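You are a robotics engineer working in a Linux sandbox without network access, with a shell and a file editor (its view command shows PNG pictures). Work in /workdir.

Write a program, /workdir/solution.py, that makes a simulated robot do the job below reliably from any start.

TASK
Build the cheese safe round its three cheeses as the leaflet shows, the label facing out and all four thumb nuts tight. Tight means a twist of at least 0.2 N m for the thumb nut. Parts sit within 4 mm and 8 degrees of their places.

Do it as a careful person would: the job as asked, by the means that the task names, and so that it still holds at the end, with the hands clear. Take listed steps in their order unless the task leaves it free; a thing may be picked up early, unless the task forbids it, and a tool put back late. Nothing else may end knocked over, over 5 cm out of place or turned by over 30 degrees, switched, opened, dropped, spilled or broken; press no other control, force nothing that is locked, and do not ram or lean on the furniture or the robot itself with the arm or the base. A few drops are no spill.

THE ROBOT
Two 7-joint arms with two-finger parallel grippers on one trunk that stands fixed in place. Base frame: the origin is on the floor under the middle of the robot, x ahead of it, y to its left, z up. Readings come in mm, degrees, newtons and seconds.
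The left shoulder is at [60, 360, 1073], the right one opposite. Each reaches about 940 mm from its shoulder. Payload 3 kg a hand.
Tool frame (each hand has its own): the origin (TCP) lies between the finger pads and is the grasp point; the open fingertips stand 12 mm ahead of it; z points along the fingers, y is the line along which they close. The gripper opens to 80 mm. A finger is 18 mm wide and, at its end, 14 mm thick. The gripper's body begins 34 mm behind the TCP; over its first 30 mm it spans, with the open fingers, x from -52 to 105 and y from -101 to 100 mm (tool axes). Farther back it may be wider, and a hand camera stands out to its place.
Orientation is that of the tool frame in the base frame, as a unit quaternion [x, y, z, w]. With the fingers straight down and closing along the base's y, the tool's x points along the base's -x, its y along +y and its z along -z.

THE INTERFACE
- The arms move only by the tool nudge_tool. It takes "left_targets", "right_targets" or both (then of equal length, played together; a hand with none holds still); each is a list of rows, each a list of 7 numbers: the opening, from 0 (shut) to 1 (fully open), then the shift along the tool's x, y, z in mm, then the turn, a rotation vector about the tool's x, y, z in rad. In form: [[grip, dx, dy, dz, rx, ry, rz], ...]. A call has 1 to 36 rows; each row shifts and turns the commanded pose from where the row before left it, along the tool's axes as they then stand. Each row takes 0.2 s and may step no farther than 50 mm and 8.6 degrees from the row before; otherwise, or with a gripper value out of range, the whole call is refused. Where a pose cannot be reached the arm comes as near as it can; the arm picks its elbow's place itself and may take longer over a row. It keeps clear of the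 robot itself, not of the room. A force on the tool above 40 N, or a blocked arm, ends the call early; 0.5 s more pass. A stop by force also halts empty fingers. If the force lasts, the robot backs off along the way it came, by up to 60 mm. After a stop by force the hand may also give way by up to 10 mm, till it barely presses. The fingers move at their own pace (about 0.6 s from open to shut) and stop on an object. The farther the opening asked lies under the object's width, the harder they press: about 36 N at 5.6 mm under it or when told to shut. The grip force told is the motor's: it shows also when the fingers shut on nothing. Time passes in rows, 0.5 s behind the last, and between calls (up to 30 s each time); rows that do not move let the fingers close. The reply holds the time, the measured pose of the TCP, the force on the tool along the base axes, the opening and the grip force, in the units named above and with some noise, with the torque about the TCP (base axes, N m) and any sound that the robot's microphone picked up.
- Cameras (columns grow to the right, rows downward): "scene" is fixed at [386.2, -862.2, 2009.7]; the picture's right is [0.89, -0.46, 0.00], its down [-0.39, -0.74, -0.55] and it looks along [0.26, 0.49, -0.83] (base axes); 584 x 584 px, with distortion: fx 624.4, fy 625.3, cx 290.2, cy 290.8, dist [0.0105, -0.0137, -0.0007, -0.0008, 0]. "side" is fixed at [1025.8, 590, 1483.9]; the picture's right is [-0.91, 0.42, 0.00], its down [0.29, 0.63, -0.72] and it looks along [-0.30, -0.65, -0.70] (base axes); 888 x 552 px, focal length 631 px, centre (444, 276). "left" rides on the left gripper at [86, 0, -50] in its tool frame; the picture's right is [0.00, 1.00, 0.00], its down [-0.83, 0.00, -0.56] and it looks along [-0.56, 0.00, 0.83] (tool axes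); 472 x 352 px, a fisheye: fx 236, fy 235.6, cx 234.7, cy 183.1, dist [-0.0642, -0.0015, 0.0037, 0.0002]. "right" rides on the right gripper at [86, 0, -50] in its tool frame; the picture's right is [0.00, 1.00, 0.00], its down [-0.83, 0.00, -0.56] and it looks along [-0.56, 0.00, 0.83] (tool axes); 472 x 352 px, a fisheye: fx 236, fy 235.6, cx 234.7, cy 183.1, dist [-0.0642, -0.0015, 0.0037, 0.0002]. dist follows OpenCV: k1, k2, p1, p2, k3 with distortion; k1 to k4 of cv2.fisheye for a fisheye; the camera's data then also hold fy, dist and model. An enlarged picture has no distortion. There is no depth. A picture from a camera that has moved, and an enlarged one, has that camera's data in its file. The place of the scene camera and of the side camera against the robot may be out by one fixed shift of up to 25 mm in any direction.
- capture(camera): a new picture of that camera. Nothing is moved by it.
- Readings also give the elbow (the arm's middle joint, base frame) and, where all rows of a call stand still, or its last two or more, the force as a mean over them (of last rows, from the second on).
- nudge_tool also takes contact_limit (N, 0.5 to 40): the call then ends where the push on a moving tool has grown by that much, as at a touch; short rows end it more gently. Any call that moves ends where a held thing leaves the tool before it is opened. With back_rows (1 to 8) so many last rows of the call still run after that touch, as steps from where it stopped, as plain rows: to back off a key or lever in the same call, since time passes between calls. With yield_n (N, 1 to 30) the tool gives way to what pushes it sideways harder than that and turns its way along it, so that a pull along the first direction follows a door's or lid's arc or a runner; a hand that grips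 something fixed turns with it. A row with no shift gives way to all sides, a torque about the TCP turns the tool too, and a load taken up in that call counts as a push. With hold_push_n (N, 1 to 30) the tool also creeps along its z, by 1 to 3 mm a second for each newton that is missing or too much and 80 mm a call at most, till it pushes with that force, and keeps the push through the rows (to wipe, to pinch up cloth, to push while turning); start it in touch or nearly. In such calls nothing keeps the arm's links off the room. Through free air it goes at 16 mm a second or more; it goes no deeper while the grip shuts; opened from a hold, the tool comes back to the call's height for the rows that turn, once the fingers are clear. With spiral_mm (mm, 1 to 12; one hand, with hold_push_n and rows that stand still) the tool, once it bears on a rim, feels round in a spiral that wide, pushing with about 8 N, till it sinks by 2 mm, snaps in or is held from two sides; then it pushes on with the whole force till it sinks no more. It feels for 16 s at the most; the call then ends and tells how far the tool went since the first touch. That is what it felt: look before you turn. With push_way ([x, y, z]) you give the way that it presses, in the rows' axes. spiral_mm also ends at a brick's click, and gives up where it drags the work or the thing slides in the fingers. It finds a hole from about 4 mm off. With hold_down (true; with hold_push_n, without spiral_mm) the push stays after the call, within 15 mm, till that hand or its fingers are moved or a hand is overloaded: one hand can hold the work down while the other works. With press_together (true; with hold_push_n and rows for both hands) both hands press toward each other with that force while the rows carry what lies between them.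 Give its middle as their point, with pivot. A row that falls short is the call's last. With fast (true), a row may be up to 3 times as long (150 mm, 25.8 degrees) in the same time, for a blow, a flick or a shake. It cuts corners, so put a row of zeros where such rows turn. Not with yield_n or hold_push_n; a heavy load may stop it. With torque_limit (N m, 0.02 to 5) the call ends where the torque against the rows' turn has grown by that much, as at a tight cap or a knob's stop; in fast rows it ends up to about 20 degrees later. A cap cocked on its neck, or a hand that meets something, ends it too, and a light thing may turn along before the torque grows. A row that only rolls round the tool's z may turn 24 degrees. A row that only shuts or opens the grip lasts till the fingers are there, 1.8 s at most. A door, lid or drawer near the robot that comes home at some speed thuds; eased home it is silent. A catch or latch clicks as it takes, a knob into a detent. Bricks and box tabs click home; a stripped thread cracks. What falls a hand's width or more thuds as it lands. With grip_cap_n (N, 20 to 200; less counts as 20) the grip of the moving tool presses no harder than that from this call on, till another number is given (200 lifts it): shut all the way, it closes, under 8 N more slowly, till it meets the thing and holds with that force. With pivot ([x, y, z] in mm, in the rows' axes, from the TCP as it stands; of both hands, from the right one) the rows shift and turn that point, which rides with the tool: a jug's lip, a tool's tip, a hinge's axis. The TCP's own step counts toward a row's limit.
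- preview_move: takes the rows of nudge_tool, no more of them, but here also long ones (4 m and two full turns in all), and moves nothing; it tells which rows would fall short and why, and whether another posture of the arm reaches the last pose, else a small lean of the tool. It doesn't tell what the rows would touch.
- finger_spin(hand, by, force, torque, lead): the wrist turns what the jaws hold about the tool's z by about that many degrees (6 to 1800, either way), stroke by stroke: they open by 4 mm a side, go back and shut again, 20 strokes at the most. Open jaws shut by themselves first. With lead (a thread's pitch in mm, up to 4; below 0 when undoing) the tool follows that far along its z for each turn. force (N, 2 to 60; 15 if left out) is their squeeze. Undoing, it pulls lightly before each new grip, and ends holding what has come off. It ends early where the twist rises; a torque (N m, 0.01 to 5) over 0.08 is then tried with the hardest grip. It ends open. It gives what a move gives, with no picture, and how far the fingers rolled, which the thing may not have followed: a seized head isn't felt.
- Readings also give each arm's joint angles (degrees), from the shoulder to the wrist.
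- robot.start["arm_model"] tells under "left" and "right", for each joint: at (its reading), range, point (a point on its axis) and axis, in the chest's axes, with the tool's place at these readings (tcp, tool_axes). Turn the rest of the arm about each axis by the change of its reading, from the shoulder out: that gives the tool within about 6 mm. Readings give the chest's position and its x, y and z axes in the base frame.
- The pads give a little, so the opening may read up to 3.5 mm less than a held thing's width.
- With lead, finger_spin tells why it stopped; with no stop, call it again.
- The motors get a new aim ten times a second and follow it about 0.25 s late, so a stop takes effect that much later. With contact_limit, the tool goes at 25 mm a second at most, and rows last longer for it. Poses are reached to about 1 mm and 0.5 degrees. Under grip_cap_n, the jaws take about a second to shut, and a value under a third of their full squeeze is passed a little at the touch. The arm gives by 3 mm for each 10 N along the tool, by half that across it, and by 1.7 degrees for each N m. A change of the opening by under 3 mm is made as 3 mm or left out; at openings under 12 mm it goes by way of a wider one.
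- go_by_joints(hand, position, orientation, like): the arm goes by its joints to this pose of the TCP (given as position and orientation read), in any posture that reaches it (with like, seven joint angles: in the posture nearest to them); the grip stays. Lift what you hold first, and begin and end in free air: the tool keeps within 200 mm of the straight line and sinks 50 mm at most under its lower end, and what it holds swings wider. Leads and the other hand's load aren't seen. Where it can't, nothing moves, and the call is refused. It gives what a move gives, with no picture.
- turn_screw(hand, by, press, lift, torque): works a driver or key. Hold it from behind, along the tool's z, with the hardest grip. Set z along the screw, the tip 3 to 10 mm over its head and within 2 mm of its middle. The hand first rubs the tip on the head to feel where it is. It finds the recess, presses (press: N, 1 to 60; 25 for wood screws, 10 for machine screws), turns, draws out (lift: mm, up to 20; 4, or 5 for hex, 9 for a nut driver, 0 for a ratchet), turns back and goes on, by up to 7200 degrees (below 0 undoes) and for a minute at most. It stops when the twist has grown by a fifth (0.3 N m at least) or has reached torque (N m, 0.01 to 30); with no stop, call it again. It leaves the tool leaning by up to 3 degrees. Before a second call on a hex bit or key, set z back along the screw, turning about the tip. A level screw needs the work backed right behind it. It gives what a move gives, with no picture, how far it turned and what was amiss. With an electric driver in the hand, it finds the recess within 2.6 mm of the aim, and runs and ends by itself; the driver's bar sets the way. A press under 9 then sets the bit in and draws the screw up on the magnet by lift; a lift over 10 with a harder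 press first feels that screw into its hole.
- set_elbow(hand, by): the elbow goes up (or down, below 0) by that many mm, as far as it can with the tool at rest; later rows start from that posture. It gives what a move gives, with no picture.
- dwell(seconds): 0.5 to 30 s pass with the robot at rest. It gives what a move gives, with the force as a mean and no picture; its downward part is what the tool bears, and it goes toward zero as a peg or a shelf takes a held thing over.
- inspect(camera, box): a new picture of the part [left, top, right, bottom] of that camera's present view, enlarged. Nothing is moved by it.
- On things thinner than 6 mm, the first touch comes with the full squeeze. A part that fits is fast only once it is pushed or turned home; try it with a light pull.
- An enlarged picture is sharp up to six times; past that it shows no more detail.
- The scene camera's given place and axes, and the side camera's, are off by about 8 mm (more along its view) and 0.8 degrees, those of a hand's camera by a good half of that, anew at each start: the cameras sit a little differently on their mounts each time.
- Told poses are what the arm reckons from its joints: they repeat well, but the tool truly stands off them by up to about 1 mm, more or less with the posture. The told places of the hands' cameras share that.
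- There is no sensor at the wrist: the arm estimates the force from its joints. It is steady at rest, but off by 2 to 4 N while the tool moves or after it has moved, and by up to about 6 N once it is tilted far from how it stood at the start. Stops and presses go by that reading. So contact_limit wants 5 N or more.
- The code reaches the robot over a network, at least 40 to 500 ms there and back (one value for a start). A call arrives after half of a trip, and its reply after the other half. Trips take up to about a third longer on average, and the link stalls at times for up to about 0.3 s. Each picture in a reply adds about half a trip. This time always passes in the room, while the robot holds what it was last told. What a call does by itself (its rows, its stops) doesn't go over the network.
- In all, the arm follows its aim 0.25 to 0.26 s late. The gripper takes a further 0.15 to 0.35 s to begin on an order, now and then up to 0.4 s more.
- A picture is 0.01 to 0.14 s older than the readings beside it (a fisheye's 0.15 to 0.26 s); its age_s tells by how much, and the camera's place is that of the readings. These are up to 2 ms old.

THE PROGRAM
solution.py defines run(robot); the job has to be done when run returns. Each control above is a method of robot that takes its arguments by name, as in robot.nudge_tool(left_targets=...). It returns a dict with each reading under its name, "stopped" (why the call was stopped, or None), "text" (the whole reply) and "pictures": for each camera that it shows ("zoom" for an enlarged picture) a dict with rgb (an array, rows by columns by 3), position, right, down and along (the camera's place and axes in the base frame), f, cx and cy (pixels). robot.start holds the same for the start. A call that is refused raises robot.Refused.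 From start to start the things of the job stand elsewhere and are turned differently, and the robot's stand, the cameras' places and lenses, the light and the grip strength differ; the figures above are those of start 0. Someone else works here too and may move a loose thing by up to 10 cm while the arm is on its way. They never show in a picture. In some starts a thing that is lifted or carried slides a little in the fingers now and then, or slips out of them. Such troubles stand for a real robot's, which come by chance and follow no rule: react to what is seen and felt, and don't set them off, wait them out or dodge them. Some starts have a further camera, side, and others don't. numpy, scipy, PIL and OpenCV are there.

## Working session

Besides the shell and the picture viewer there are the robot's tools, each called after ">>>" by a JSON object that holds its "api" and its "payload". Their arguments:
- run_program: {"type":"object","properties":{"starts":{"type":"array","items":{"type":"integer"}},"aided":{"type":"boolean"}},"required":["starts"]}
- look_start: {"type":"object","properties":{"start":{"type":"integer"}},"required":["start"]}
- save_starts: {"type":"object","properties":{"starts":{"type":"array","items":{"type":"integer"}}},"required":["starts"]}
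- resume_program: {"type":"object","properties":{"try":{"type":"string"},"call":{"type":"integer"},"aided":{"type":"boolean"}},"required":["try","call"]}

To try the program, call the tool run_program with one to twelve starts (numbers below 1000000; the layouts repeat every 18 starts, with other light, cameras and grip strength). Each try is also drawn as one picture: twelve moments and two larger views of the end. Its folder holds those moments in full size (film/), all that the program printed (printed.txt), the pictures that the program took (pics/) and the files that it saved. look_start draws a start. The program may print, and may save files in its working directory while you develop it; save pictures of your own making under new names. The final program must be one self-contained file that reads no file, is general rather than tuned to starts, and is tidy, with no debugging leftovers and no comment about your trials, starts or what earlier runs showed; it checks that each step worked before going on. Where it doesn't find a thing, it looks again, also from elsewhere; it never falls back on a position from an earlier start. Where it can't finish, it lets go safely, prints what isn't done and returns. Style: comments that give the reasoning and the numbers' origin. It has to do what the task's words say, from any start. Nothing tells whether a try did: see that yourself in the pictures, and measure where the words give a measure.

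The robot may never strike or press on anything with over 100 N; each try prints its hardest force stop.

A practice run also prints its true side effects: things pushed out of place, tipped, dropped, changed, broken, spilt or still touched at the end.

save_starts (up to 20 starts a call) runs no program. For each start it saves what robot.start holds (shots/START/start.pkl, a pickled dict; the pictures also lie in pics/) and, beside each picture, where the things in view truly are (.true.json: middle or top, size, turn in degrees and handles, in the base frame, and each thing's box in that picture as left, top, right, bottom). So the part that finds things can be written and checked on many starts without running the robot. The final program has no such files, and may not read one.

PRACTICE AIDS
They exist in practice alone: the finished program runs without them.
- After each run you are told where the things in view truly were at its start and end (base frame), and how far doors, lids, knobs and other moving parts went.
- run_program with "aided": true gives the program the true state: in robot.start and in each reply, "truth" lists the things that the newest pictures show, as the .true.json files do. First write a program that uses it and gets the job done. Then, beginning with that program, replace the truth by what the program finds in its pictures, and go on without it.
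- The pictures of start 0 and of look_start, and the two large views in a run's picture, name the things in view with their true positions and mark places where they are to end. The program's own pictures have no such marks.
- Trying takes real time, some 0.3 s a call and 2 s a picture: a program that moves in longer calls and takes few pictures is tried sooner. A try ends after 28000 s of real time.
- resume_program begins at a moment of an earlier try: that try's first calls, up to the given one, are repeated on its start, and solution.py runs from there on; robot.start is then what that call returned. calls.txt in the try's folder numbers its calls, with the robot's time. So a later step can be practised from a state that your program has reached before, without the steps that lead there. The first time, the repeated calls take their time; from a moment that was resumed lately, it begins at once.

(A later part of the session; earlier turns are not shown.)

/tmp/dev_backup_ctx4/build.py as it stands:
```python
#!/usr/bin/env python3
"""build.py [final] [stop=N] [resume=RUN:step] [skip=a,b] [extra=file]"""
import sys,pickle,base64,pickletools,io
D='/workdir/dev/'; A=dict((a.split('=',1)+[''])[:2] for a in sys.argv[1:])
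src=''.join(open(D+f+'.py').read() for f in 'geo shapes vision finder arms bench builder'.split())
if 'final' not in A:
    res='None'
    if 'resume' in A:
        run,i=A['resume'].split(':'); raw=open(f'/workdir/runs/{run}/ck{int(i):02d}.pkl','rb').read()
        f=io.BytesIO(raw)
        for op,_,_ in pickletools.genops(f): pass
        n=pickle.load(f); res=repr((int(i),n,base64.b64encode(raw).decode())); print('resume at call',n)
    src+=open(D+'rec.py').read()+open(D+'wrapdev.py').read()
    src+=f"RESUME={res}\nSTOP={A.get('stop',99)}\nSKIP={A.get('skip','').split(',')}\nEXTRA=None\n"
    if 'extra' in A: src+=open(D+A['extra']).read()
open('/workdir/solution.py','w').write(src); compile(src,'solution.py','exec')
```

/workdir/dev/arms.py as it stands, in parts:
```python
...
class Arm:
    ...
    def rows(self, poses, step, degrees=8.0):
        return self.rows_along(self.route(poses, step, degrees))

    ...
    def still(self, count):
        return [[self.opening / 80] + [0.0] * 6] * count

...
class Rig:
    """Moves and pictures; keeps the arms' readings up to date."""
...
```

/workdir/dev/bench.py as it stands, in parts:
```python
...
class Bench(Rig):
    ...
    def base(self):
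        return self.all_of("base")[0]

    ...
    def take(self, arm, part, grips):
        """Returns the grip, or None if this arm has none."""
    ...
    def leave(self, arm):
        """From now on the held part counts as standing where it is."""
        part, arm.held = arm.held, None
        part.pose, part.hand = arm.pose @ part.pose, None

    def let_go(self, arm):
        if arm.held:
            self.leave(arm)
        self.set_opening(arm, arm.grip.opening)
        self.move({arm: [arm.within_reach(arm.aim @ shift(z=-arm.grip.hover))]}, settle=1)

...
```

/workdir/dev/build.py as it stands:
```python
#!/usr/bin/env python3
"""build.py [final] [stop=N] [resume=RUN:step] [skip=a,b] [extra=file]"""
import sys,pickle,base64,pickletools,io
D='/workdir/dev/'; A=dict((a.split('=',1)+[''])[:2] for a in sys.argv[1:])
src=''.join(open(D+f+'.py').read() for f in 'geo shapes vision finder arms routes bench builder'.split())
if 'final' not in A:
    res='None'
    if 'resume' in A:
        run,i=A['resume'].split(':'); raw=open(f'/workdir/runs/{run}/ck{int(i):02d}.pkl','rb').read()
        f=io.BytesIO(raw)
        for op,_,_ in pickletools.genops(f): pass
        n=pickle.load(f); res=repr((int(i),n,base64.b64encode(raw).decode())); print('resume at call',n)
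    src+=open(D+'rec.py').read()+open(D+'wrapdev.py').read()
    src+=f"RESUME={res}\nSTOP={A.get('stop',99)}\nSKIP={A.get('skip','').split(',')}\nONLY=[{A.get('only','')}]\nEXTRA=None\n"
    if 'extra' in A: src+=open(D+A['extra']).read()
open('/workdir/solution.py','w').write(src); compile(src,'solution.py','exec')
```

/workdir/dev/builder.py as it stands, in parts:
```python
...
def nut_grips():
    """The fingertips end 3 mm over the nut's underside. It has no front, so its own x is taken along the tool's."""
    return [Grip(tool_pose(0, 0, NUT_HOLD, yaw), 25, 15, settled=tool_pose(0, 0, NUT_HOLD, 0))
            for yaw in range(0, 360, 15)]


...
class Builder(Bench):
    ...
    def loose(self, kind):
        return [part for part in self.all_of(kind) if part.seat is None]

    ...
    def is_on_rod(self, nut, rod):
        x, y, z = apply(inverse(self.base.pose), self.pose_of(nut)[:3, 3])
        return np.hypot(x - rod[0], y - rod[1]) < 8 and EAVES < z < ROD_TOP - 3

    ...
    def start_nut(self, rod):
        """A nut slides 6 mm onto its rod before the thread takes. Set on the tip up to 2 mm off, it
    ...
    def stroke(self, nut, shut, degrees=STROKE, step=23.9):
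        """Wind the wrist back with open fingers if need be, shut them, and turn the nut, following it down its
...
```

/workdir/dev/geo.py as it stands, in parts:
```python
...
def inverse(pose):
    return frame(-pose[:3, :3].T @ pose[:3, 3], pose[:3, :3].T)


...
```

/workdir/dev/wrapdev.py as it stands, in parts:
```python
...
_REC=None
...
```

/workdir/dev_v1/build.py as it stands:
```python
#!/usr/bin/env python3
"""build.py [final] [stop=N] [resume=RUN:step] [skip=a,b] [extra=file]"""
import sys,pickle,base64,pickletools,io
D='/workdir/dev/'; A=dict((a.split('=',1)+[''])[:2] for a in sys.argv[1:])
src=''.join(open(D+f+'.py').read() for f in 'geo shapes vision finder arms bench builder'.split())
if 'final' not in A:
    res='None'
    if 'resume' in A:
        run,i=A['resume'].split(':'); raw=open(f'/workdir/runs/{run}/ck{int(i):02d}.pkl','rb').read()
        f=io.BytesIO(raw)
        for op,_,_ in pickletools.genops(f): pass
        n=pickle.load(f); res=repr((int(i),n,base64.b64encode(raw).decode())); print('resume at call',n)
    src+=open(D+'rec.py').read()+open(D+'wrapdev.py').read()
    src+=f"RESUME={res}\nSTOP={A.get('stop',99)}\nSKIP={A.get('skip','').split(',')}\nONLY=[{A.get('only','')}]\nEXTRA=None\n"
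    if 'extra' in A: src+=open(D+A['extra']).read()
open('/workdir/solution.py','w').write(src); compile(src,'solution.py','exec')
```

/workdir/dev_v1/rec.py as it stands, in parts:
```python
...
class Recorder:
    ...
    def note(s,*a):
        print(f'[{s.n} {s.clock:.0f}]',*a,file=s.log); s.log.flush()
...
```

```bash
cd /workdir/dev; cat > x5.py <<'E'

# ---- dev: drop injection
import re as _re
_S=int((_re.findall(r'start(\d+)$',_os.getcwd())or[-1])[0]); _RNG=np.random.default_rng(_S)
_CH=['goat cheese','ashed cheese','washed cheese']; _PA=['long panel','short panel','labelled panel']; _NU=[f'nut {i}' for i in (1,2,3,4)]
PLANS={'post':(['post'],_PA+['roof']+_NU),'panel':(['panel'],_CH+['roof']+_NU),'nut':(['nut','roof','rack'],_CH+_PA),'cheese':(['cheese','rack'],[f'post {i}' for i in (1,2,3,4)]+_PA+['roof']+_NU)}
exec(INJECT_SRC)
SKIPS={s:PLANS[k][1] for s,k in INJECT.items()}
_DROP=PLANS[INJECT[_S]][0] if _S in INJECT else []; _DONE=set()
_play1=Rig.play
def _inject(s,rows,**o):
    for arm,own in rows.items():
        p=arm.held
        if p and not o and p.kind.split()[-1] in _DROP and id(p) not in _DONE and len(own)>=9 and not isinstance(arm.grip,RightingGrip) and (arm.name=='right' or _RNG.random()<(.4 if 'panel' in p.kind else .15)):
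            _DONE.add(id(p)); i=int(len(own)*_RNG.uniform(.35,.95))-2; w=min(arm.width+16,80)/80
            cut={a:[list(r) for r in q[:i+3]] for a,q in rows.items()}
            for r in cut[arm][i:]: r[0]=w
            _REC.note('INJECT',p.kind,arm.name,i,len(own))
            _play1(s,cut); _play1(s,{arm:arm.still(1)})
            return 'the held thing left the tool (injected)'
    return _play1(s,rows,**o)
Rig.play=_inject
if INJECT.get(_S)=='nut':
    _sn0=Builder.set_nut
    def _sn(s,rod):
        arm=s.right; nut=next((n for n in s.loose('nut') if s.is_on_rod(n,rod)),None)
        if nut is None or not (arm.held or s.take(arm,nut,nut_grips())): nut=s.start_nut(rod)
        s.leave(arm); s.stroke(nut,22.); s.let_go(arm); nut.seat=inverse(s.base.pose)@nut.pose
    Builder.set_nut=_sn
E
cat > mkx.sh <<'E'
#!/bin/bash
# mkx.sh "{32:'post',...}"
cd /workdir/dev; (echo "INJECT_SRC='''INJECT=$1'''"; cat x5.py) > x5g.py; python3 build.py extra=x5g.py
E
chmod +x mkx.sh; ./mkx.sh "{32:'post',33:'post',34:'panel',35:'panel',36:'nut',37:'nut'}"; for s in 32 34 36 26; do python3 fake.py $s 2>&1 | cut -c1-200 | tail -n 12; done
```

```text
  search post [ 780. -220.  805.] yaw 0 tilt 0 t 275
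10 post 3 70; Starting the step again: the held thing left the tool (injected).

  search post [ 603. -366.  825.] yaw 0 tilt 0 t 345
11 post 4 88; DONE 399

sim 398.89999999999935 moves 179 pics 53 cpu 5.019904136657715
RANGE left [-13, 7, -6, 57, -19, 39, -59] [20, 60, 21, 121, 1, 69, 30]
RANGE right [-42, -4, -19, 48, -24, 26, -180] [35, 64, 41, 137, 18, 80, 21]
{'roof': [378.0, 0.0, 0.0], 'rack': [688.0, 349.0, 227.0], 'cheese': [1479.0, 1131.0, 650.0], 'post': [4550.0, 2432.0, 2048.0]}

    ~~~~~~~~~~~^^^^^^
  File "solution.py", line 1926, in carry_out
    step()
    ~~~~^^
  File "solution.py", line 2419, in set_panel
    arm, panel = self.right, self.fetch_panel(kind)
                             ~~~~~~~~~~~~~~~~^^^^^^
  File "solution.py", line 2357, in fetch_panel
    raise Failure(f"the {kind} can't be taken where it is")
sol.Failure: the labelled panel can't be taken where it is

[326 540] 
    ~~~~~~~~~~~^^^^^^
  File "solution.py", line 1926, in carry_out
    step()
    ~~~~^^
  File "solution.py", line 2161, in fit_rack
    self.fetch("rack", grips)
    ~~~~~~~~~~^^^^^^^^^^^^^^^
  File "solution.py", line 2077, in fetch
    raise Failure(f"no {kind} can be taken where it is")
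sol.Failure: no rack can be taken where it is

[37 52] 
0 look round 0; 1 clear the roof out of the way 22; 2 bring the base within reach 14; 3 rack 28; 4 slide the base to the work place 17; 5 goat cheese 22; 6 ashed cheese 20; 7 washed cheese 24; 8 post 

sim 1056.3999999999971 moves 389 pics 126 cpu 10.1220223903656
RANGE left [-5, -7, -95, 54, -8, 36, -141] [82, 79, 9, 127, 127, 86, 8]
RANGE right [-59, -1, -27, 45, -37, 26, -180] [38, 69, 60, 129, 20, 83, 96]
{'roof': [838.0, 404.0, 325.0], 'rack': [634.0, 449.0, 276.0], 'cheese': [1496.0, 1154.0, 639.0], 'post': [3903.0, 1739.0, 1490.0], 'panel': [4398.0, 1968.0, 993.0], 'nut': [2786.0, 1655.0, 1465.0]}
```

>>> {"api": "run_program", "payload": {"starts": [26,27,28,29,30,31,32,33,34,35,36,37]}}

```text
start 26: the program ran to its end; ended at 1197 s after 593 calls; force stops 0; side effects: none; picture: runs/017_start26/film.png
truly, at the start (base frame, mm): cheese safe base middle [827.0, -99.0, 823.0], turned -71.0 degrees; grooved post middle [651.0, 107.0, 805.0], turned -83.0 degrees; grooved post middle [633.0, 183.0, 805.0], turned 66.0 degrees; grooved post middle [627.0, 242.0, 805.0], turned 12.0 degrees; grooved post middle [674.0, 325.0, 805.0], turned 151.0 degrees; slatted rack middle [655.0, -430.0, 754.0], turned -90.0 degrees; goat cheese middle [637.0, -212.0, 763.0], turned -86.0 degrees; ashed cheese middle [642.0, -287.0, 772.0], turned -86.0 degrees; washed cheese middle [632.0, -137.0, 766.0], turned -86.0 degrees; long gauze panel middle [855.0, 282.0, 810.0], turned -24.0 degrees; short gauze panel middle [834.0, 234.0, 810.0], turned -24.0 degrees; short gauze panel middle [812.0, 187.0, 810.0], turned -24.0 degrees; labelled gauze panel middle [789.0, 134.0, 810.0],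 turned -24.0 degrees; cheese safe roof middle [819.0, -386.0, 757.0], turned -86.0 degrees; thumb nut middle [593.0, -20.0, 749.0], turned -83.0 degrees; thumb nut middle [597.0, 92.0, 749.0], turned -93.0 degrees
truly, at the end (base frame, mm): cheese safe base middle [674.0, -456.0, 823.0], turned -93.0 degrees; grooved post middle [739.0, -555.0, 819.0], turned 87.0 degrees; grooved post middle [747.0, -364.0, 819.0], turned 177.0 degrees; grooved post middle [598.0, -549.0, 819.0], turned -3.0 degrees; grooved post middle [608.0, -358.0, 819.0], turned -93.0 degrees; slatted rack middle [672.0, -458.0, 768.0], turned -93.0 degrees; goat cheese middle [677.0, -406.0, 780.0], turned -93.0 degrees; ashed cheese middle [675.0, -456.0, 789.0], turned -93.0 degrees; washed cheese middle [672.0, -510.0, 783.0], turned -93.0 degrees; long gauze panel middle [744.0, -459.0, 822.0], turned -92.0 degrees; short gauze panel middle [678.0, -360.0, 822.0], turned 177.0 degrees; short gauze panel middle [668.0, -551.0, 822.0], turned 178.0 degrees; labelled gauze panel middle [598.0, -452.0, 822.0], turned -93.0 degrees; cheese safe roof middle [675.0, -457.0, 901.0], turned -93.0 degrees; thumb nut middle [748.0, -365.0, 903.0], turned 16.0 degrees; thumb nut middle [608.0, -358.0, 903.0], turned -8.0 degrees
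0 look round 22; 1 clear the roof out of the way 42; 2 bring the base within reach 17; 3 rack 27; 4 slide the base to the work place 16; 5 goat cheese 23; 6 ashed cheese 22; 7 washed cheese 25; 8 post 1 45; 9 post 2 48; 10 post 3 57; 11 post 4 56; 12 long panel 72; 13 short panel 66; Starting the step again: the short panel doesn't reach the base.
14 short panel 92; 15 labelled panel 58; 16 roof 31; 17 nut 1 113; 18 nut 2 121; 19 nut 3 122; 20 nut 4 115; DONE 1197

start 27: the program ran to its end; ended at 1171 s after 573 calls; force stops 0; side effects: none; picture: runs/017_start27/film.png
truly, at the start (base frame, mm): cheese safe base middle [810.0, -119.0, 823.0], turned -98.0 degrees; grooved post middle [618.0, 139.0, 805.0], turned -91.0 degrees; grooved post middle [673.0, 153.0, 805.0], turned 86.0 degrees; grooved post middle [727.0, 292.0, 805.0], turned 28.0 degrees; grooved post middle [641.0, 232.0, 805.0], turned 156.0 degrees; slatted rack middle [643.0, -438.0, 754.0], turned -88.0 degrees; goat cheese middle [640.0, -212.0, 763.0], turned -91.0 degrees; ashed cheese middle [639.0, -287.0, 772.0], turned -91.0 degrees; washed cheese middle [642.0, -137.0, 766.0], turned -91.0 degrees; long gauze panel middle [822.0, 243.0, 810.0], turned 6.0 degrees; short gauze panel middle [828.0, 192.0, 810.0], turned 6.0 degrees; short gauze panel middle [833.0, 140.0, 810.0], turned 6.0 degrees; labelled gauze panel middle [839.0, 83.0, 810.0], turned 6.0 degrees; cheese safe roof middle [827.0, -438.0, 757.0], turned -91.0 degrees; thumb nut middle [626.0, -8.0, 749.0], turned -108.0 degrees; thumb nut middle [613.0, 90.0, 749.0], turned -89.0 degrees
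truly, at the end (base frame, mm): cheese safe base middle [666.0, -460.0, 823.0], turned -90.0 degrees; grooved post middle [736.0, -555.0, 819.0], turned 90.0 degrees; grooved post middle [734.0, -365.0, 819.0], turned 179.0 degrees; grooved post middle [594.0, -366.0, 819.0], turned -90.0 degrees; grooved post middle [596.0, -556.0, 819.0], turned 0.0 degrees; slatted rack middle [664.0, -461.0, 768.0], turned -90.0 degrees; goat cheese middle [666.0, -409.0, 780.0], turned -90.0 degrees; ashed cheese middle [667.0, -459.0, 789.0], turned -90.0 degrees; washed cheese middle [666.0, -513.0, 783.0], turned -90.0 degrees; long gauze panel middle [735.0, -459.0, 822.0], turned -89.0 degrees; short gauze panel middle [665.0, -555.0, 822.0], turned -180.0 degrees; short gauze panel middle [663.0, -366.0, 822.0], turned -179.0 degrees; labelled gauze panel middle [589.0, -462.0, 822.0], turned -90.0 degrees; cheese safe roof middle [666.0, -460.0, 901.0], turned -90.0 degrees; thumb nut middle [735.0, -365.0, 903.0], turned -8.0 degrees; thumb nut middle [595.0, -366.0, 903.0], turned -6.0 degrees
0 look round 19; 1 clear the roof out of the way 40; 2 bring the base within reach 0; 3 rack 24; 4 slide the base to the work place 16; 5 goat cheese 24; 6 ashed cheese 24; 7 washed cheese 26; 8 post 1 40; 9 post 2 46; 10 post 3 60; 11 post 4 58; 12 long panel 63; 13 short panel 67; 14 short panel 59; 15 labelled panel 61; 16 roof 36; 17 nut 1 122; 18 nut 2 132; 19 nut 3 129; 20 nut 4 118; DONE 1171

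start 28: the program ran to its end; ended at 71 s after 36 calls; force stops 0; side effects: none; picture: runs/017_start28/film.png
truly, at the start (base frame, mm): cheese safe base middle [840.0, -112.0, 823.0], turned -103.0 degrees; grooved post middle [600.0, 92.0, 805.0], turned -84.0 degrees; grooved post middle [658.0, 126.0, 805.0], turned 111.0 degrees; grooved post middle [629.0, 209.0, 805.0], turned -32.0 degrees; grooved post middle [581.0, 312.0, 805.0], turned 175.0 degrees; slatted rack middle [630.0, -471.0, 754.0], turned -102.0 degrees; goat cheese middle [650.0, -181.0, 763.0], turned -87.0 degrees; ashed cheese middle [654.0, -256.0, 772.0], turned -87.0 degrees; washed cheese middle [646.0, -106.0, 766.0], turned -87.0 degrees; long gauze panel middle [809.0, 296.0, 810.0], turned -1.0 degrees; short gauze panel middle [808.0, 244.0, 810.0], turned -1.0 degrees; short gauze panel middle [808.0, 192.0, 810.0], turned -1.0 degrees; labelled gauze panel middle [807.0, 134.0, 810.0], turned -1.0 degrees; cheese safe roof middle [825.0, -435.0, 757.0], turned -98.0 degrees; thumb nut middle [735.0, 80.0, 749.0], turned -73.0 degrees; thumb nut middle [593.0, 14.0, 749.0], turned -59.0 degrees
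truly, at the end (base frame, mm): cheese safe base middle [840.0, -112.0, 823.0], turned -103.0 degrees; grooved post middle [600.0, 92.0, 805.0], turned -84.0 degrees; grooved post middle [658.0, 126.0, 805.0], turned 111.0 degrees; grooved post middle [629.0, 209.0, 805.0], turned -32.0 degrees; grooved post middle [581.0, 312.0, 805.0], turned 175.0 degrees; slatted rack middle [630.0, -471.0, 754.0], turned -102.0 degrees; goat cheese middle [650.0, -181.0, 763.0], turned -87.0 degrees; ashed cheese middle [654.0, -256.0, 772.0], turned -87.0 degrees; washed cheese middle [646.0, -106.0, 766.0], turned -87.0 degrees; long gauze panel middle [809.0, 296.0, 810.0], turned -1.0 degrees; short gauze panel middle [808.0, 244.0, 810.0], turned -1.0 degrees; short gauze panel middle [808.0, 192.0, 810.0], turned -1.0 degrees; labelled gauze panel middle [807.0, 134.0, 810.0], turned -1.0 degrees; cheese safe roof middle [880.0, -508.0, 757.0], turned -98.0 degrees; thumb nut middle [735.0, 80.0, 749.0], turned -73.0 degrees; thumb nut middle [593.0, 14.0, 749.0], turned -59.0 degrees
0 look round 18; Starting the step again: the roof isn't where it was.

FAILED clear the roof out of the way Failure('no roof can be taken where it is')

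start 29: the program ran to its end; ended at 667 s after 382 calls; force stops 0; side effects: none; picture: runs/017_start29/film.png
truly, at the start (base frame, mm): cheese safe base middle [844.0, -112.0, 823.0], turned -99.0 degrees; grooved post middle [623.0, 128.0, 805.0], turned -59.0 degrees; grooved post middle [616.0, 184.0, 805.0], turned 120.0 degrees; grooved post middle [668.0, 234.0, 805.0], turned 31.0 degrees; grooved post middle [700.0, 347.0, 805.0], turned -164.0 degrees; slatted rack middle [649.0, -458.0, 754.0], turned -89.0 degrees; goat cheese middle [621.0, -176.0, 763.0], turned -95.0 degrees; ashed cheese middle [615.0, -251.0, 772.0], turned -95.0 degrees; washed cheese middle [627.0, -102.0, 766.0], turned -95.0 degrees; long gauze panel middle [871.0, 248.0, 810.0], turned -37.0 degrees; short gauze panel middle [840.0, 207.0, 810.0], turned -37.0 degrees; short gauze panel middle [809.0, 165.0, 810.0], turned -37.0 degrees; labelled gauze panel middle [774.0, 120.0, 810.0], turned -37.0 degrees; cheese safe roof middle [843.0, -446.0, 757.0], turned -96.0 degrees; thumb nut middle [588.0, -7.0, 749.0], turned -91.0 degrees; thumb nut middle [620.0, 47.0, 749.0], turned -69.0 degrees
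truly, at the end (base frame, mm): cheese safe base middle [678.0, -432.0, 823.0], turned -90.0 degrees; grooved post middle [747.0, -527.0, 819.0], turned 90.0 degrees; grooved post middle [749.0, -337.0, 819.0], turned 180.0 degrees; grooved post middle [608.0, -527.0, 819.0], turned 0.0 degrees; grooved post middle [610.0, 264.0, 753.0], turned -41.0 degrees; slatted rack middle [677.0, -433.0, 768.0], turned -90.0 degrees; goat cheese middle [679.0, -381.0, 780.0], turned -91.0 degrees; ashed cheese middle [679.0, -432.0, 789.0], turned -91.0 degrees; washed cheese middle [677.0, -485.0, 783.0], turned -90.0 degrees; long gauze panel middle [871.0, 248.0, 810.0], turned -37.0 degrees; short gauze panel middle [840.0, 207.0, 810.0], turned -37.0 degrees; short gauze panel middle [809.0, 165.0, 810.0], turned -37.0 degrees; labelled gauze panel middle [774.0, 120.0, 810.0], turned -37.0 degrees; cheese safe roof middle [679.0, -690.0, 757.0], turned -180.0 degrees; thumb nut middle [588.0, -7.0, 749.0], turned -91.0 degrees; thumb nut middle [620.0, 47.0, 749.0], turned -69.0 degrees
0 look round 17; 1 clear the roof out of the way 38; 2 bring the base within reach 0; 3 rack 23; 4 slide the base to the work place 16; 5 goat cheese 23; 6 ashed cheese 24; 7 washed cheese 22; 8 post 1 43; 9 post 2 35; 10 post 3 53; Starting the step again: stopped in row 6 (left hand): the held thing left the tool; the commanded pose is now the measured one.
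The right arm keeps its posture.
Starting the step again: right hand out of reach, approached as far as the arm can.
The right arm keeps its posture.
Starting the step again: right hand out of reach, approached as far as the arm can.
The right arm keeps its posture.
Starting the step again: right hand out of reach, approached as far as the arm can.
The right arm keeps its posture.
Starting the step again: right hand out of reach, approached as far as the arm can.
The right arm keeps its posture.
Starting the step again: right hand out of reach, approached as far as the arm can.
The right arm keeps its posture.
Starting the step again: right hand out of reach, approached as far as the arm can.
The right arm keeps its posture.
Starting the step again: right hand out of reach, approached as far as the arm can.
The right arm keeps its posture.
Starting the step again: right hand out of reach, approached as far as the arm can.
The right arm keeps its posture.
Starting the step again: right hand out of reach, approached as far as the arm can.

FAILED post 4 Failure('it went wrong ten times')

start 30: the program ran to its end; ended at 4119 s after 2060 calls; force stops 0; side effects: none; picture: runs/017_start30/film.png
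truly, at the start (base frame, mm): cheese safe base middle [827.0, -116.0, 823.0], turned -80.0 degrees; grooved post middle [692.0, 130.0, 805.0], turned -106.0 degrees; grooved post middle [645.0, 185.0, 805.0], turned 78.0 degrees; grooved post middle [603.0, 247.0, 805.0], turned -17.0 degrees; grooved post middle [668.0, 281.0, 805.0], turned 180.0 degrees; slatted rack middle [638.0, -461.0, 754.0], turned -96.0 degrees; goat cheese middle [618.0, -194.0, 763.0], turned -92.0 degrees; ashed cheese middle [616.0, -269.0, 772.0], turned -92.0 degrees; washed cheese middle [621.0, -119.0, 766.0], turned -92.0 degrees; long gauze panel middle [785.0, 218.0, 810.0], turned 2.0 degrees; short gauze panel middle [787.0, 167.0, 810.0], turned 2.0 degrees; short gauze panel middle [789.0, 115.0, 810.0], turned 2.0 degrees; labelled gauze panel middle [791.0, 57.0, 810.0], turned 2.0 degrees; cheese safe roof middle [859.0, -415.0, 757.0], turned -97.0 degrees; thumb nut middle [615.0, -9.0, 749.0], turned -99.0 degrees; thumb nut middle [621.0, 130.0, 749.0], turned -96.0 degrees
truly, at the end (base frame, mm): cheese safe base middle [691.0, -449.0, 823.0], turned -94.0 degrees; grooved post middle [754.0, -548.0, 819.0], turned 87.0 degrees; grooved post middle [767.0, -360.0, 819.0], turned 176.0 degrees; grooved post middle [614.0, -540.0, 819.0], turned -3.0 degrees; grooved post middle [628.0, -350.0, 819.0], turned -94.0 degrees; slatted rack middle [690.0, -449.0, 768.0], turned -94.0 degrees; goat cheese middle [694.0, -398.0, 780.0], turned -94.0 degrees; ashed cheese middle [691.0, -449.0, 789.0], turned -98.0 degrees; washed cheese middle [688.0, -502.0, 783.0], turned -169.0 degrees; long gauze panel middle [635.0, -6.0, 743.0], turned 156.0 degrees; short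 gauze panel middle [787.0, 168.0, 810.0], turned 3.0 degrees; short gauze panel middle [790.0, 116.0, 810.0], turned 3.0 degrees; labelled gauze panel middle [792.0, 59.0, 810.0], turned 3.0 degrees; cheese safe roof middle [679.0, -690.0, 757.0], turned 180.0 degrees; thumb nut middle [800.0, -260.0, 749.0], turned -160.0 degrees; thumb nut middle [621.0, 130.0, 749.0], turned -96.0 degrees
0 look round 27; 1 clear the roof out of the way 44; 2 bring the base within reach 19; 3 rack 33; 4 slide the base to the work place 19; 5 goat cheese 27; 6 ashed cheese 27; Starting the step again: stopped in row 15 (right hand): the held thing left the tool; the commanded pose is now the measured one.
Starting the step again: the washed cheese isn't where it was.
Starting the step again: right hand out of reach, approached as far as the arm can.
Starting the step again: no washed cheese came to hand.
Starting the step again: stopped in row 2 (right hand): the held thing left the tool; the commanded pose is now the measured one.
Starting the step again: no washed cheese came to hand.
Starting the step again: no washed cheese came to hand.
Starting the step again: right hand out of reach, approached as far as the arm can.
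Starting the step again: right hand out of reach, approached as far as the arm can.
7 washed cheese 3311; 8 post 1 80; 9 post 2 68; 10 post 3 73; 11 post 4 68; Starting the step again: stopped in row 9 (right hand): the held thing left the tool; the commanded pose is now the measured one.

FAILED long panel Failure('the long panel can be neither taken nor slid where it is')

start 31: the program ran to its end; ended at 1281 s after 633 calls; force stops 0; side effects: none; picture: runs/017_start31/film.png
truly, at the start (base frame, mm): cheese safe base middle [836.0, -78.0, 823.0], turned -96.0 degrees; grooved post middle [632.0, 123.0, 805.0], turned -81.0 degrees; grooved post middle [622.0, 169.0, 805.0], turned 104.0 degrees; grooved post middle [625.0, 239.0, 805.0], turned -4.0 degrees; grooved post middle [672.0, 317.0, 805.0], turned 176.0 degrees; slatted rack middle [659.0, -440.0, 754.0], turned -97.0 degrees; goat cheese middle [623.0, -211.0, 763.0], turned -92.0 degrees; ashed cheese middle [621.0, -286.0, 772.0], turned -92.0 degrees; washed cheese middle [625.0, -136.0, 766.0], turned -92.0 degrees; long gauze panel middle [793.0, 323.0, 810.0], turned 8.0 degrees; short gauze panel middle [800.0, 272.0, 810.0], turned 8.0 degrees; short gauze panel middle [807.0, 220.0, 810.0], turned 8.0 degrees; labelled gauze panel middle [814.0, 163.0, 810.0], turned 8.0 degrees; cheese safe roof middle [876.0, -413.0, 757.0], turned -90.0 degrees; thumb nut middle [598.0, -14.0, 749.0], turned -105.0 degrees; thumb nut middle [610.0, 56.0, 749.0], turned -120.0 degrees
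truly, at the end (base frame, mm): cheese safe base middle [671.0, -453.0, 823.0], turned -92.0 degrees; grooved post middle [737.0, -550.0, 819.0], turned 88.0 degrees; grooved post middle [744.0, -360.0, 819.0], turned 178.0 degrees; grooved post middle [597.0, -546.0, 819.0], turned -2.0 degrees; grooved post middle [603.0, -356.0, 819.0], turned -92.0 degrees; slatted rack middle [669.0, -453.0, 768.0], turned -92.0 degrees; goat cheese middle [673.0, -401.0, 780.0], turned -92.0 degrees; ashed cheese middle [670.0, -453.0, 789.0], turned -92.0 degrees; washed cheese middle [670.0, -506.0, 783.0], turned -91.0 degrees; long gauze panel middle [741.0, -455.0, 822.0], turned 88.0 degrees; short gauze panel middle [666.0, -548.0, 822.0], turned 178.0 degrees; short gauze panel middle [673.0, -358.0, 822.0], turned 178.0 degrees; labelled gauze panel middle [594.0, -452.0, 822.0], turned -92.0 degrees; cheese safe roof middle [672.0, -453.0, 901.0], turned -92.0 degrees; thumb nut middle [738.0, -550.0, 903.0], turned 22.0 degrees; thumb nut middle [598.0, -546.0, 903.0], turned -41.0 degrees
0 look round 18; 1 clear the roof out of the way 39; 2 bring the base within reach 15; 3 rack 26; 4 slide the base to the work place 16; 5 goat cheese 21; 6 ashed cheese 26; 7 washed cheese 26; 8 post 1 45; 9 post 2 37; 10 post 3 58; Starting the step again: stopped in row 21 (left hand): the held thing left the tool; the commanded pose is now the measured one.
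11 post 4 90; Starting the step again: stopped in row 21 (right hand): the held thing left the tool; the commanded pose is now the measured one.
12 long panel 120; 13 short panel 67; 14 short panel 58; 15 labelled panel 60; 16 roof 36; 17 nut 1 124; 18 nut 2 132; 19 nut 3 124; 20 nut 4 136; DONE 1281

start 32: the program ran to its end; ended at 991 s after 584 calls; force stops 0; side effects: none; picture: runs/017_start32/film.png
truly, at the start (base frame, mm): cheese safe base middle [820.0, -143.0, 823.0], turned -92.0 degrees; grooved post middle [666.0, 130.0, 805.0], turned -95.0 degrees; grooved post middle [664.0, 189.0, 805.0], turned 103.0 degrees; grooved post middle [612.0, 206.0, 805.0], turned -11.0 degrees; grooved post middle [661.0, 259.0, 805.0], turned -165.0 degrees; slatted rack middle [640.0, -443.0, 754.0], turned -98.0 degrees; goat cheese middle [642.0, -210.0, 763.0], turned -91.0 degrees; ashed cheese middle [641.0, -285.0, 772.0], turned -91.0 degrees; washed cheese middle [643.0, -135.0, 766.0], turned -91.0 degrees; long gauze panel middle [768.0, 189.0, 810.0], turned 35.0 degrees; short gauze panel middle [799.0, 147.0, 810.0], turned 35.0 degrees; short gauze panel middle [829.0, 104.0, 810.0], turned 35.0 degrees; labelled gauze panel middle [862.0, 57.0, 810.0], turned 35.0 degrees; cheese safe roof middle [819.0, -413.0, 757.0], turned -86.0 degrees; thumb nut middle [589.0, -9.0, 749.0], turned -83.0 degrees; thumb nut middle [596.0, 105.0, 749.0], turned -124.0 degrees
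truly, at the end (base frame, mm): cheese safe base middle [673.0, -462.0, 823.0], turned -94.0 degrees; grooved post middle [737.0, -562.0, 819.0], turned 86.0 degrees; grooved post middle [598.0, -553.0, 819.0], turned -4.0 degrees; grooved post middle [750.0, -373.0, 819.0], turned 176.0 degrees; grooved post middle [609.0, -363.0, 819.0], turned -93.0 degrees; slatted rack middle [672.0, -464.0, 768.0], turned -94.0 degrees; goat cheese middle [678.0, -411.0, 780.0], turned -95.0 degrees; ashed cheese middle [675.0, -462.0, 789.0], turned -94.0 degrees; washed cheese middle [670.0, -513.0, 783.0], turned -79.0 degrees; long gauze panel middle [768.0, 189.0, 810.0], turned 35.0 degrees; short gauze panel middle [799.0, 147.0, 810.0], turned 35.0 degrees; short gauze panel middle [829.0, 104.0, 810.0], turned 35.0 degrees; labelled gauze panel middle [862.0, 57.0, 810.0], turned 35.0 degrees; cheese safe roof middle [680.0, -690.0, 757.0], turned 180.0 degrees; thumb nut middle [589.0, -9.0, 749.0], turned -83.0 degrees; thumb nut middle [596.0, 105.0, 749.0], turned -124.0 degrees
0 look round 18; Starting the step again: stopped in row 8 (right hand): the held thing left the tool; the commanded pose is now the measured one.
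1 clear the roof out of the way 75; 2 bring the base within reach 0; 3 rack 22; 4 slide the base to the work place 15; 5 goat cheese 20; 6 ashed cheese 21; Starting the step again: stopped in row 7 (right hand): the held thing left the tool; the commanded pose is now the measured one.
7 washed cheese 171; Starting the step again: the held thing left the tool (injected).
Starting the step again: stopped in row 4 (right hand): the held thing left the tool; the commanded pose is now the measured one.
8 post 1 187; Starting the step again: the held thing left the tool (injected).
9 post 2 79; Starting the step again: the held thing left the tool (injected).
10 post 3 97; Starting the step again: the held thing left the tool (injected).
Starting the step again: stopped in row 13 (right hand): the held thing left the tool; the commanded pose is now the measured one.
Starting the step again: the post has left the fingers.
11 post 4 281; DONE 991

start 33: the program ran to its end; ended at 891 s after 455 calls; force stops 0; side effects: none; picture: runs/017_start33/film.png
truly, at the start (base frame, mm): cheese safe base middle [837.0, -112.0, 823.0], turned -75.0 degrees; grooved post middle [676.0, 63.0, 805.0], turned -108.0 degrees; grooved post middle [622.0, 140.0, 805.0], turned 91.0 degrees; grooved post middle [597.0, 214.0, 805.0], turned -22.0 degrees; grooved post middle [596.0, 272.0, 805.0], turned -176.0 degrees; slatted rack middle [642.0, -468.0, 754.0], turned -75.0 degrees; goat cheese middle [626.0, -170.0, 763.0], turned -91.0 degrees; ashed cheese middle [625.0, -245.0, 772.0], turned -91.0 degrees; washed cheese middle [627.0, -95.0, 766.0], turned -91.0 degrees; long gauze panel middle [858.0, 298.0, 810.0], turned -23.0 degrees; short gauze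 panel middle [838.0, 250.0, 810.0], turned -23.0 degrees; short gauze panel middle [818.0, 202.0, 810.0], turned -23.0 degrees; labelled gauze panel middle [795.0, 149.0, 810.0], turned -23.0 degrees; cheese safe roof middle [854.0, -431.0, 757.0], turned -86.0 degrees; thumb nut middle [627.0, -3.0, 749.0], turned -82.0 degrees; thumb nut middle [728.0, 61.0, 749.0], turned -65.0 degrees
truly, at the end (base frame, mm): cheese safe base middle [681.0, -429.0, 823.0], turned -91.0 degrees; grooved post middle [749.0, -525.0, 819.0], turned 89.0 degrees; grooved post middle [753.0, -335.0, 819.0], turned 179.0 degrees; grooved post middle [610.0, -523.0, 819.0], turned -1.0 degrees; grooved post middle [613.0, -334.0, 819.0], turned -91.0 degrees; slatted rack middle [680.0, -430.0, 768.0], turned -91.0 degrees; goat cheese middle [682.0, -377.0, 780.0], turned -91.0 degrees; ashed cheese middle [683.0, -428.0, 789.0], turned -91.0 degrees; washed cheese middle [680.0, -482.0, 783.0], turned -91.0 degrees; long gauze panel middle [858.0, 298.0, 810.0], turned -23.0 degrees; short gauze panel middle [838.0, 250.0, 810.0], turned -23.0 degrees; short gauze panel middle [818.0, 202.0, 810.0], turned -23.0 degrees; labelled gauze panel middle [795.0, 149.0, 810.0], turned -23.0 degrees; cheese safe roof middle [681.0, -692.0, 757.0], turned -180.0 degrees; thumb nut middle [627.0, -3.0, 749.0], turned -82.0 degrees; thumb nut middle [728.0, 61.0, 749.0], turned -65.0 degrees
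0 look round 23; Starting the step again: the fingers stopped at 0 mm, not on the roof.
Starting the step again: the roof isn't where it was.
1 clear the roof out of the way 79; 2 bring the base within reach 18; 3 rack 28; 4 slide the base to the work place 17; 5 goat cheese 23; Starting the step again: the ashed cheese doesn't sit right.
6 ashed cheese 54; 7 washed cheese 25; Starting the step again: the held thing left the tool (injected).
8 post 1 149; Starting the step again: the held thing left the tool (injected).
9 post 2 100; Starting the step again: the held thing left the tool (injected).
10 post 3 256; Starting the step again: the held thing left the tool (injected).
11 post 4 112; DONE 891

start 34: the program ran to its end; ended at 738 s after 338 calls; force stops 0; side effects: none; picture: runs/017_start34/film.png
truly, at the start (base frame, mm): cheese safe base middle [804.0, -59.0, 823.0], turned -94.0 degrees; grooved post middle [667.0, 111.0, 805.0], turned -108.0 degrees; grooved post middle [589.0, 186.0, 805.0], turned 92.0 degrees; grooved post middle [631.0, 231.0, 805.0], turned 9.0 degrees; grooved post middle [728.0, 277.0, 805.0], turned 179.0 degrees; slatted rack middle [695.0, -462.0, 754.0], turned -89.0 degrees; goat cheese middle [625.0, -179.0, 763.0], turned -87.0 degrees; ashed cheese middle [628.0, -254.0, 772.0], turned -87.0 degrees; washed cheese middle [621.0, -104.0, 766.0], turned -87.0 degrees; long gauze panel middle [889.0, 317.0, 810.0], turned -23.0 degrees; short gauze panel middle [869.0, 269.0, 810.0], turned -23.0 degrees; short gauze panel middle [848.0, 221.0, 810.0], turned -23.0 degrees; labelled gauze panel middle [826.0, 168.0, 810.0], turned -23.0 degrees; cheese safe roof middle [859.0, -368.0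, 757.0], turned -95.0 degrees; thumb nut middle [609.0, -15.0, 749.0], turned -71.0 degrees; thumb nut middle [614.0, 90.0, 749.0], turned -61.0 degrees
truly, at the end (base frame, mm): cheese safe base middle [678.0, -438.0, 823.0], turned -91.0 degrees; grooved post middle [746.0, -535.0, 819.0], turned 89.0 degrees; grooved post middle [749.0, -343.0, 819.0], turned 179.0 degrees; grooved post middle [606.0, -532.0, 819.0], turned -1.0 degrees; grooved post middle [609.0, -343.0, 819.0], turned -91.0 degrees; slatted rack middle [677.0, -439.0, 768.0], turned -91.0 degrees; goat cheese middle [625.0, -179.0, 763.0], turned -87.0 degrees; ashed cheese middle [628.0, -254.0, 772.0], turned -87.0 degrees; washed cheese middle [621.0, -104.0, 766.0], turned -87.0 degrees; long gauze panel middle [749.0, -439.0, 822.0], turned -91.0 degrees; short gauze panel middle [869.0, 268.0, 810.0], turned -23.0 degrees; short gauze panel middle [851.0, 226.0, 809.0], turned -23.0 degrees; labelled gauze panel middle [826.0, 168.0, 810.0], turned -23.0 degrees; cheese safe roof middle [679.0, -690.0, 757.0], turned 180.0 degrees; thumb nut middle [609.0, -15.0, 749.0], turned -71.0 degrees; thumb nut middle [614.0, 90.0, 749.0], turned -61.0 degrees
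0 look round 25; 1 clear the roof out of the way 46; 2 bring the base within reach 0; 3 rack 40; 4 slide the base to the work place 19; Starting the step again: stopped in row 2 (right hand): the held thing left the tool; the commanded pose is now the measured one.
Starting the step again: the post has left the fingers.
8 post 1 160; 9 post 2 44; 10 post 3 66; 11 post 4 68; Starting the step again: the held thing left the tool (injected).
12 long panel 82; Starting the step again: the held thing left the tool (injected).
Starting the step again: the right arm ended 12 mm and 2 degrees off its aim.
Starting the step again: the right arm ended 13 mm and 2 degrees off its aim.
Starting the step again: right hand out of reach, approached as far as the arm can.
Starting the step again: right hand out of reach, approached as far as the arm can.
Starting the step again: right hand out of reach, approached as far as the arm can.
Starting the step again: the right arm ended 6 mm and 1 degrees off its aim.
Starting the step again: right hand out of reach, approached as far as the arm can.
Starting the step again: right hand out of reach, approached as far as the arm can.
Starting the step again: right hand out of reach, approached as far as the arm can.

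FAILED short panel Failure('it went wrong ten times')

start 35: the program ran to its end; ended at 401 s after 225 calls; force stops 0; side effects: none; picture: runs/017_start35/film.png
truly, at the start (base frame, mm): cheese safe base middle [837.0, -76.0, 823.0], turned -82.0 degrees; grooved post middle [616.0, 42.0, 805.0], turned -91.0 degrees; grooved post middle [630.0, 173.0, 805.0], turned 79.0 degrees; grooved post middle [677.0, 172.0, 805.0], turned 26.0 degrees; grooved post middle [686.0, 273.0, 805.0], turned -163.0 degrees; slatted rack middle [644.0, -438.0, 754.0], turned -78.0 degrees; goat cheese middle [639.0, -208.0, 763.0], turned -85.0 degrees; ashed cheese middle [646.0, -283.0, 772.0], turned -85.0 degrees; washed cheese middle [632.0, -134.0, 766.0], turned -85.0 degrees; long gauze panel middle [864.0, 318.0, 810.0], turned -21.0 degrees; short gauze panel middle [845.0, 269.0, 810.0], turned -21.0 degrees; short gauze panel middle [827.0, 221.0, 810.0], turned -21.0 degrees; labelled gauze panel middle [806.0, 167.0, 810.0], turned -21.0 degrees; cheese safe roof middle [866.0, -411.0, 757.0], turned -83.0 degrees; thumb nut middle [620.0, 87.0, 749.0], turned -99.0 degrees; thumb nut middle [619.0, -5.0, 749.0], turned -120.0 degrees
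truly, at the end (base frame, mm): cheese safe base middle [670.0, -455.0, 823.0], turned -92.0 degrees; grooved post middle [736.0, -552.0, 819.0], turned 88.0 degrees; grooved post middle [745.0, -363.0, 819.0], turned 178.0 degrees; grooved post middle [597.0, -548.0, 819.0], turned -2.0 degrees; grooved post middle [605.0, -358.0, 819.0], turned -92.0 degrees; slatted rack middle [669.0, -456.0, 768.0], turned -92.0 degrees; goat cheese middle [639.0, -208.0, 763.0], turned -85.0 degrees; ashed cheese middle [646.0, -283.0, 772.0], turned -85.0 degrees; washed cheese middle [632.0, -134.0, 766.0], turned -85.0 degrees; long gauze panel middle [859.0, 390.0, 760.0], turned -29.0 degrees; short gauze panel middle [895.0, 260.0, 810.0], turned -40.0 degrees; short gauze panel middle [862.0, 220.0, 810.0], turned -40.0 degrees; labelled gauze panel middle [823.0, 172.0, 809.0], turned -40.0 degrees; cheese safe roof middle [680.0, -690.0, 757.0], turned 180.0 degrees; thumb nut middle [620.0, 87.0, 749.0], turned -99.0 degrees; thumb nut middle [619.0, -5.0, 749.0], turned -120.0 degrees
0 look round 20; 1 clear the roof out of the way 39; 2 bring the base within reach 15; 3 rack 31; 4 slide the base to the work place 18; 8 post 1 41; 9 post 2 44; 10 post 3 62; 11 post 4 61; Starting the step again: the held thing left the tool (injected).
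Starting the step again: the left arm ended 6 mm and 0 degrees off its aim.
Starting the step again: the left arm ended 6 mm and 0 degrees off its aim.
Starting the step again: the left arm ended 6 mm and 0 degrees off its aim.
Starting the step again: the left arm ended 6 mm and 0 degrees off its aim.
Starting the step again: the left arm ended 6 mm and 0 degrees off its aim.
Starting the step again: the left arm ended 6 mm and 0 degrees off its aim.
Starting the step again: the left arm ended 6 mm and 0 degrees off its aim.
Starting the step again: the left arm ended 6 mm and 0 degrees off its aim.
Starting the step again: the left arm ended 6 mm and 0 degrees off its aim.

FAILED long panel Failure('it went wrong ten times')

start 36: the program ran to its end; ended at 432 s after 146 calls; force stops 1, the hardest at 40 N; side effects: none; picture: runs/017_start36/film.png
truly, at the start (base frame, mm): cheese safe base middle [801.0, -130.0, 823.0], turned -88.0 degrees; grooved post middle [770.0, 196.0, 805.0], turned -58.0 degrees; grooved post middle [627.0, 131.0, 805.0], turned 57.0 degrees; grooved post middle [747.0, 125.0, 805.0], turned -6.0 degrees; grooved post middle [639.0, 236.0, 805.0], turned -154.0 degrees; slatted rack middle [616.0, -448.0, 754.0], turned -92.0 degrees; goat cheese middle [641.0, -193.0, 763.0], turned -89.0 degrees; ashed cheese middle [642.0, -268.0, 772.0], turned -89.0 degrees; washed cheese middle [639.0, -118.0, 766.0], turned -89.0 degrees; long gauze panel middle [864.0, 286.0, 810.0], turned 9.0 degrees; short gauze panel middle [872.0, 235.0, 810.0], turned 9.0 degrees; short gauze panel middle [880.0, 184.0, 810.0], turned 9.0 degrees; labelled gauze panel middle [888.0, 127.0, 810.0], turned 9.0 degrees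; cheese safe roof middle [832.0, -442.0, 757.0], turned -101.0 degrees; thumb nut middle [620.0, -21.0, 749.0], turned -112.0 degrees; thumb nut middle [599.0, 32.0, 749.0], turned -76.0 degrees
truly, at the end (base frame, mm): cheese safe base middle [801.0, -130.0, 823.0], turned -88.0 degrees; grooved post middle [770.0, 196.0, 805.0], turned -58.0 degrees; grooved post middle [627.0, 131.0, 805.0], turned 57.0 degrees; grooved post middle [747.0, 125.0, 805.0], turned -6.0 degrees; grooved post middle [639.0, 236.0, 805.0], turned -154.0 degrees; slatted rack middle [798.0, -281.0, 766.0], turned -93.0 degrees; goat cheese middle [641.0, -193.0, 763.0], turned -89.0 degrees; ashed cheese middle [642.0, -268.0, 772.0], turned -89.0 degrees; washed cheese middle [639.0, -118.0, 766.0], turned -89.0 degrees; long gauze panel middle [864.0, 286.0, 810.0], turned 9.0 degrees; short gauze panel middle [872.0, 235.0, 810.0], turned 9.0 degrees; short gauze panel middle [880.0, 184.0, 810.0], turned 9.0 degrees; labelled gauze panel middle [888.0, 127.0, 810.0], turned 9.0 degrees; cheese safe roof middle [679.0, -690.0, 757.0], turned -180.0 degrees; thumb nut middle [620.0, -21.0, 749.0], turned -112.0 degrees; thumb nut middle [599.0, 32.0, 749.0], turned -76.0 degrees
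0 look round 24; Starting the step again: the held thing left the tool (injected).
Starting the step again: stopped in row 11 (right hand): the force on the tool passed its limit at 40 N (the readings are from after the stop); the commanded pose is now the measured one.
1 clear the roof out of the way 95; 2 bring the base within reach 0; Starting the step again: the held thing left the tool (injected).

FAILED rack Failure('the rack is not to be found')

start 37: the program ran to its end; ended at 785 s after 440 calls; force stops 0; side effects: safe nut is still touched; picture: runs/017_start37/film.png
truly, at the start (base frame, mm): cheese safe base middle [798.0, -55.0, 823.0], turned -90.0 degrees; grooved post middle [616.0, 107.0, 805.0], turned -80.0 degrees; grooved post middle [681.0, 173.0, 805.0], turned 122.0 degrees; grooved post middle [631.0, 244.0, 805.0], turned -39.0 degrees; grooved post middle [694.0, 360.0, 805.0], turned 169.0 degrees; slatted rack middle [645.0, -477.0, 754.0], turned -111.0 degrees; goat cheese middle [621.0, -172.0, 763.0], turned -88.0 degrees; ashed cheese middle [624.0, -247.0, 772.0], turned -88.0 degrees; washed cheese middle [618.0, -97.0, 766.0], turned -88.0 degrees; long gauze panel middle [863.0, 317.0, 810.0], turned -20.0 degrees; short gauze panel middle [845.0, 268.0, 810.0], turned -20.0 degrees; short gauze panel middle [828.0, 219.0, 810.0], turned -20.0 degrees; labelled gauze panel middle [808.0, 164.0, 810.0], turned -20.0 degrees; cheese safe roof middle [851.0, -362.0, 757.0], turned -77.0 degrees; thumb nut middle [596.0, -27.0, 749.0], turned -92.0 degrees; thumb nut middle [590.0, 47.0, 749.0], turned -59.0 degrees
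truly, at the end (base frame, mm): cheese safe base middle [704.0, -452.0, 823.0], turned -94.0 degrees; grooved post middle [768.0, -551.0, 819.0], turned 87.0 degrees; grooved post middle [780.0, -361.0, 819.0], turned 176.0 degrees; grooved post middle [629.0, -543.0, 819.0], turned -2.0 degrees; grooved post middle [641.0, -353.0, 819.0], turned -94.0 degrees; slatted rack middle [704.0, -453.0, 768.0], turned -94.0 degrees; goat cheese middle [621.0, -172.0, 763.0], turned -88.0 degrees; ashed cheese middle [624.0, -247.0, 772.0], turned -88.0 degrees; washed cheese middle [618.0, -97.0, 766.0], turned -88.0 degrees; long gauze panel middle [863.0, 317.0, 810.0], turned -20.0 degrees; short gauze panel middle [845.0, 268.0, 810.0], turned -20.0 degrees; short gauze panel middle [828.0, 219.0, 810.0], turned -20.0 degrees; labelled gauze panel middle [808.0, 164.0, 810.0], turned -20.0 degrees; cheese safe roof middle [705.0, -453.0, 901.0], turned -94.0 degrees; thumb nut middle [768.0, -551.0, 908.0], turned -7.0 degrees; thumb nut middle [781.0, -201.0, 779.0], turned 7.0 degrees
0 look round 22; Starting the step again: the held thing left the tool (injected).
1 clear the roof out of the way 86; 2 bring the base within reach 0; Starting the step again: the held thing left the tool (injected).
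3 rack 91; 4 slide the base to the work place 18; 8 post 1 46; 9 post 2 62; 10 post 3 65; 11 post 4 58; 16 roof 40; Starting the step again: the held thing left the tool (injected).
17 nut 1 78; Starting the step again: the held thing left the tool (injected).
Starting the step again: stopped in row 6 (right hand): the arm was blocked (forearm on something outside); the commanded pose is now the measured one.
Starting the step again: stopped in row 4 (right hand): the arm was blocked (forearm on something outside); the commanded pose is now the measured one.
Starting the step again: stopped in row 4 (right hand): the arm was blocked (forearm on something outside); the commanded pose is now the measured one.
Starting the step again: stopped in row 4 (right hand): the arm was blocked (forearm on something outside); the commanded pose is now the measured one.
Starting the step again: stopped in row 7 (right hand): the arm was blocked (forearm on something outside); the commanded pose is now the measured one.
Starting the step again: stopped in row 7 (right hand): the arm was blocked (forearm on something outside); the commanded pose is now the measured one.
Starting the step again: stopped in row 6 (right hand): the arm was blocked (forearm on something outside); the commanded pose is now the measured one.
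Starting the step again: stopped in row 6 (right hand): the arm was blocked (forearm on something outside); the commanded pose is now the measured one.
Starting the step again: stopped in row 7 (right hand): the arm was blocked (forearm on something outside); the commanded pose is now the measured one.

FAILED nut 2 Failure('it went wrong ten times')
```

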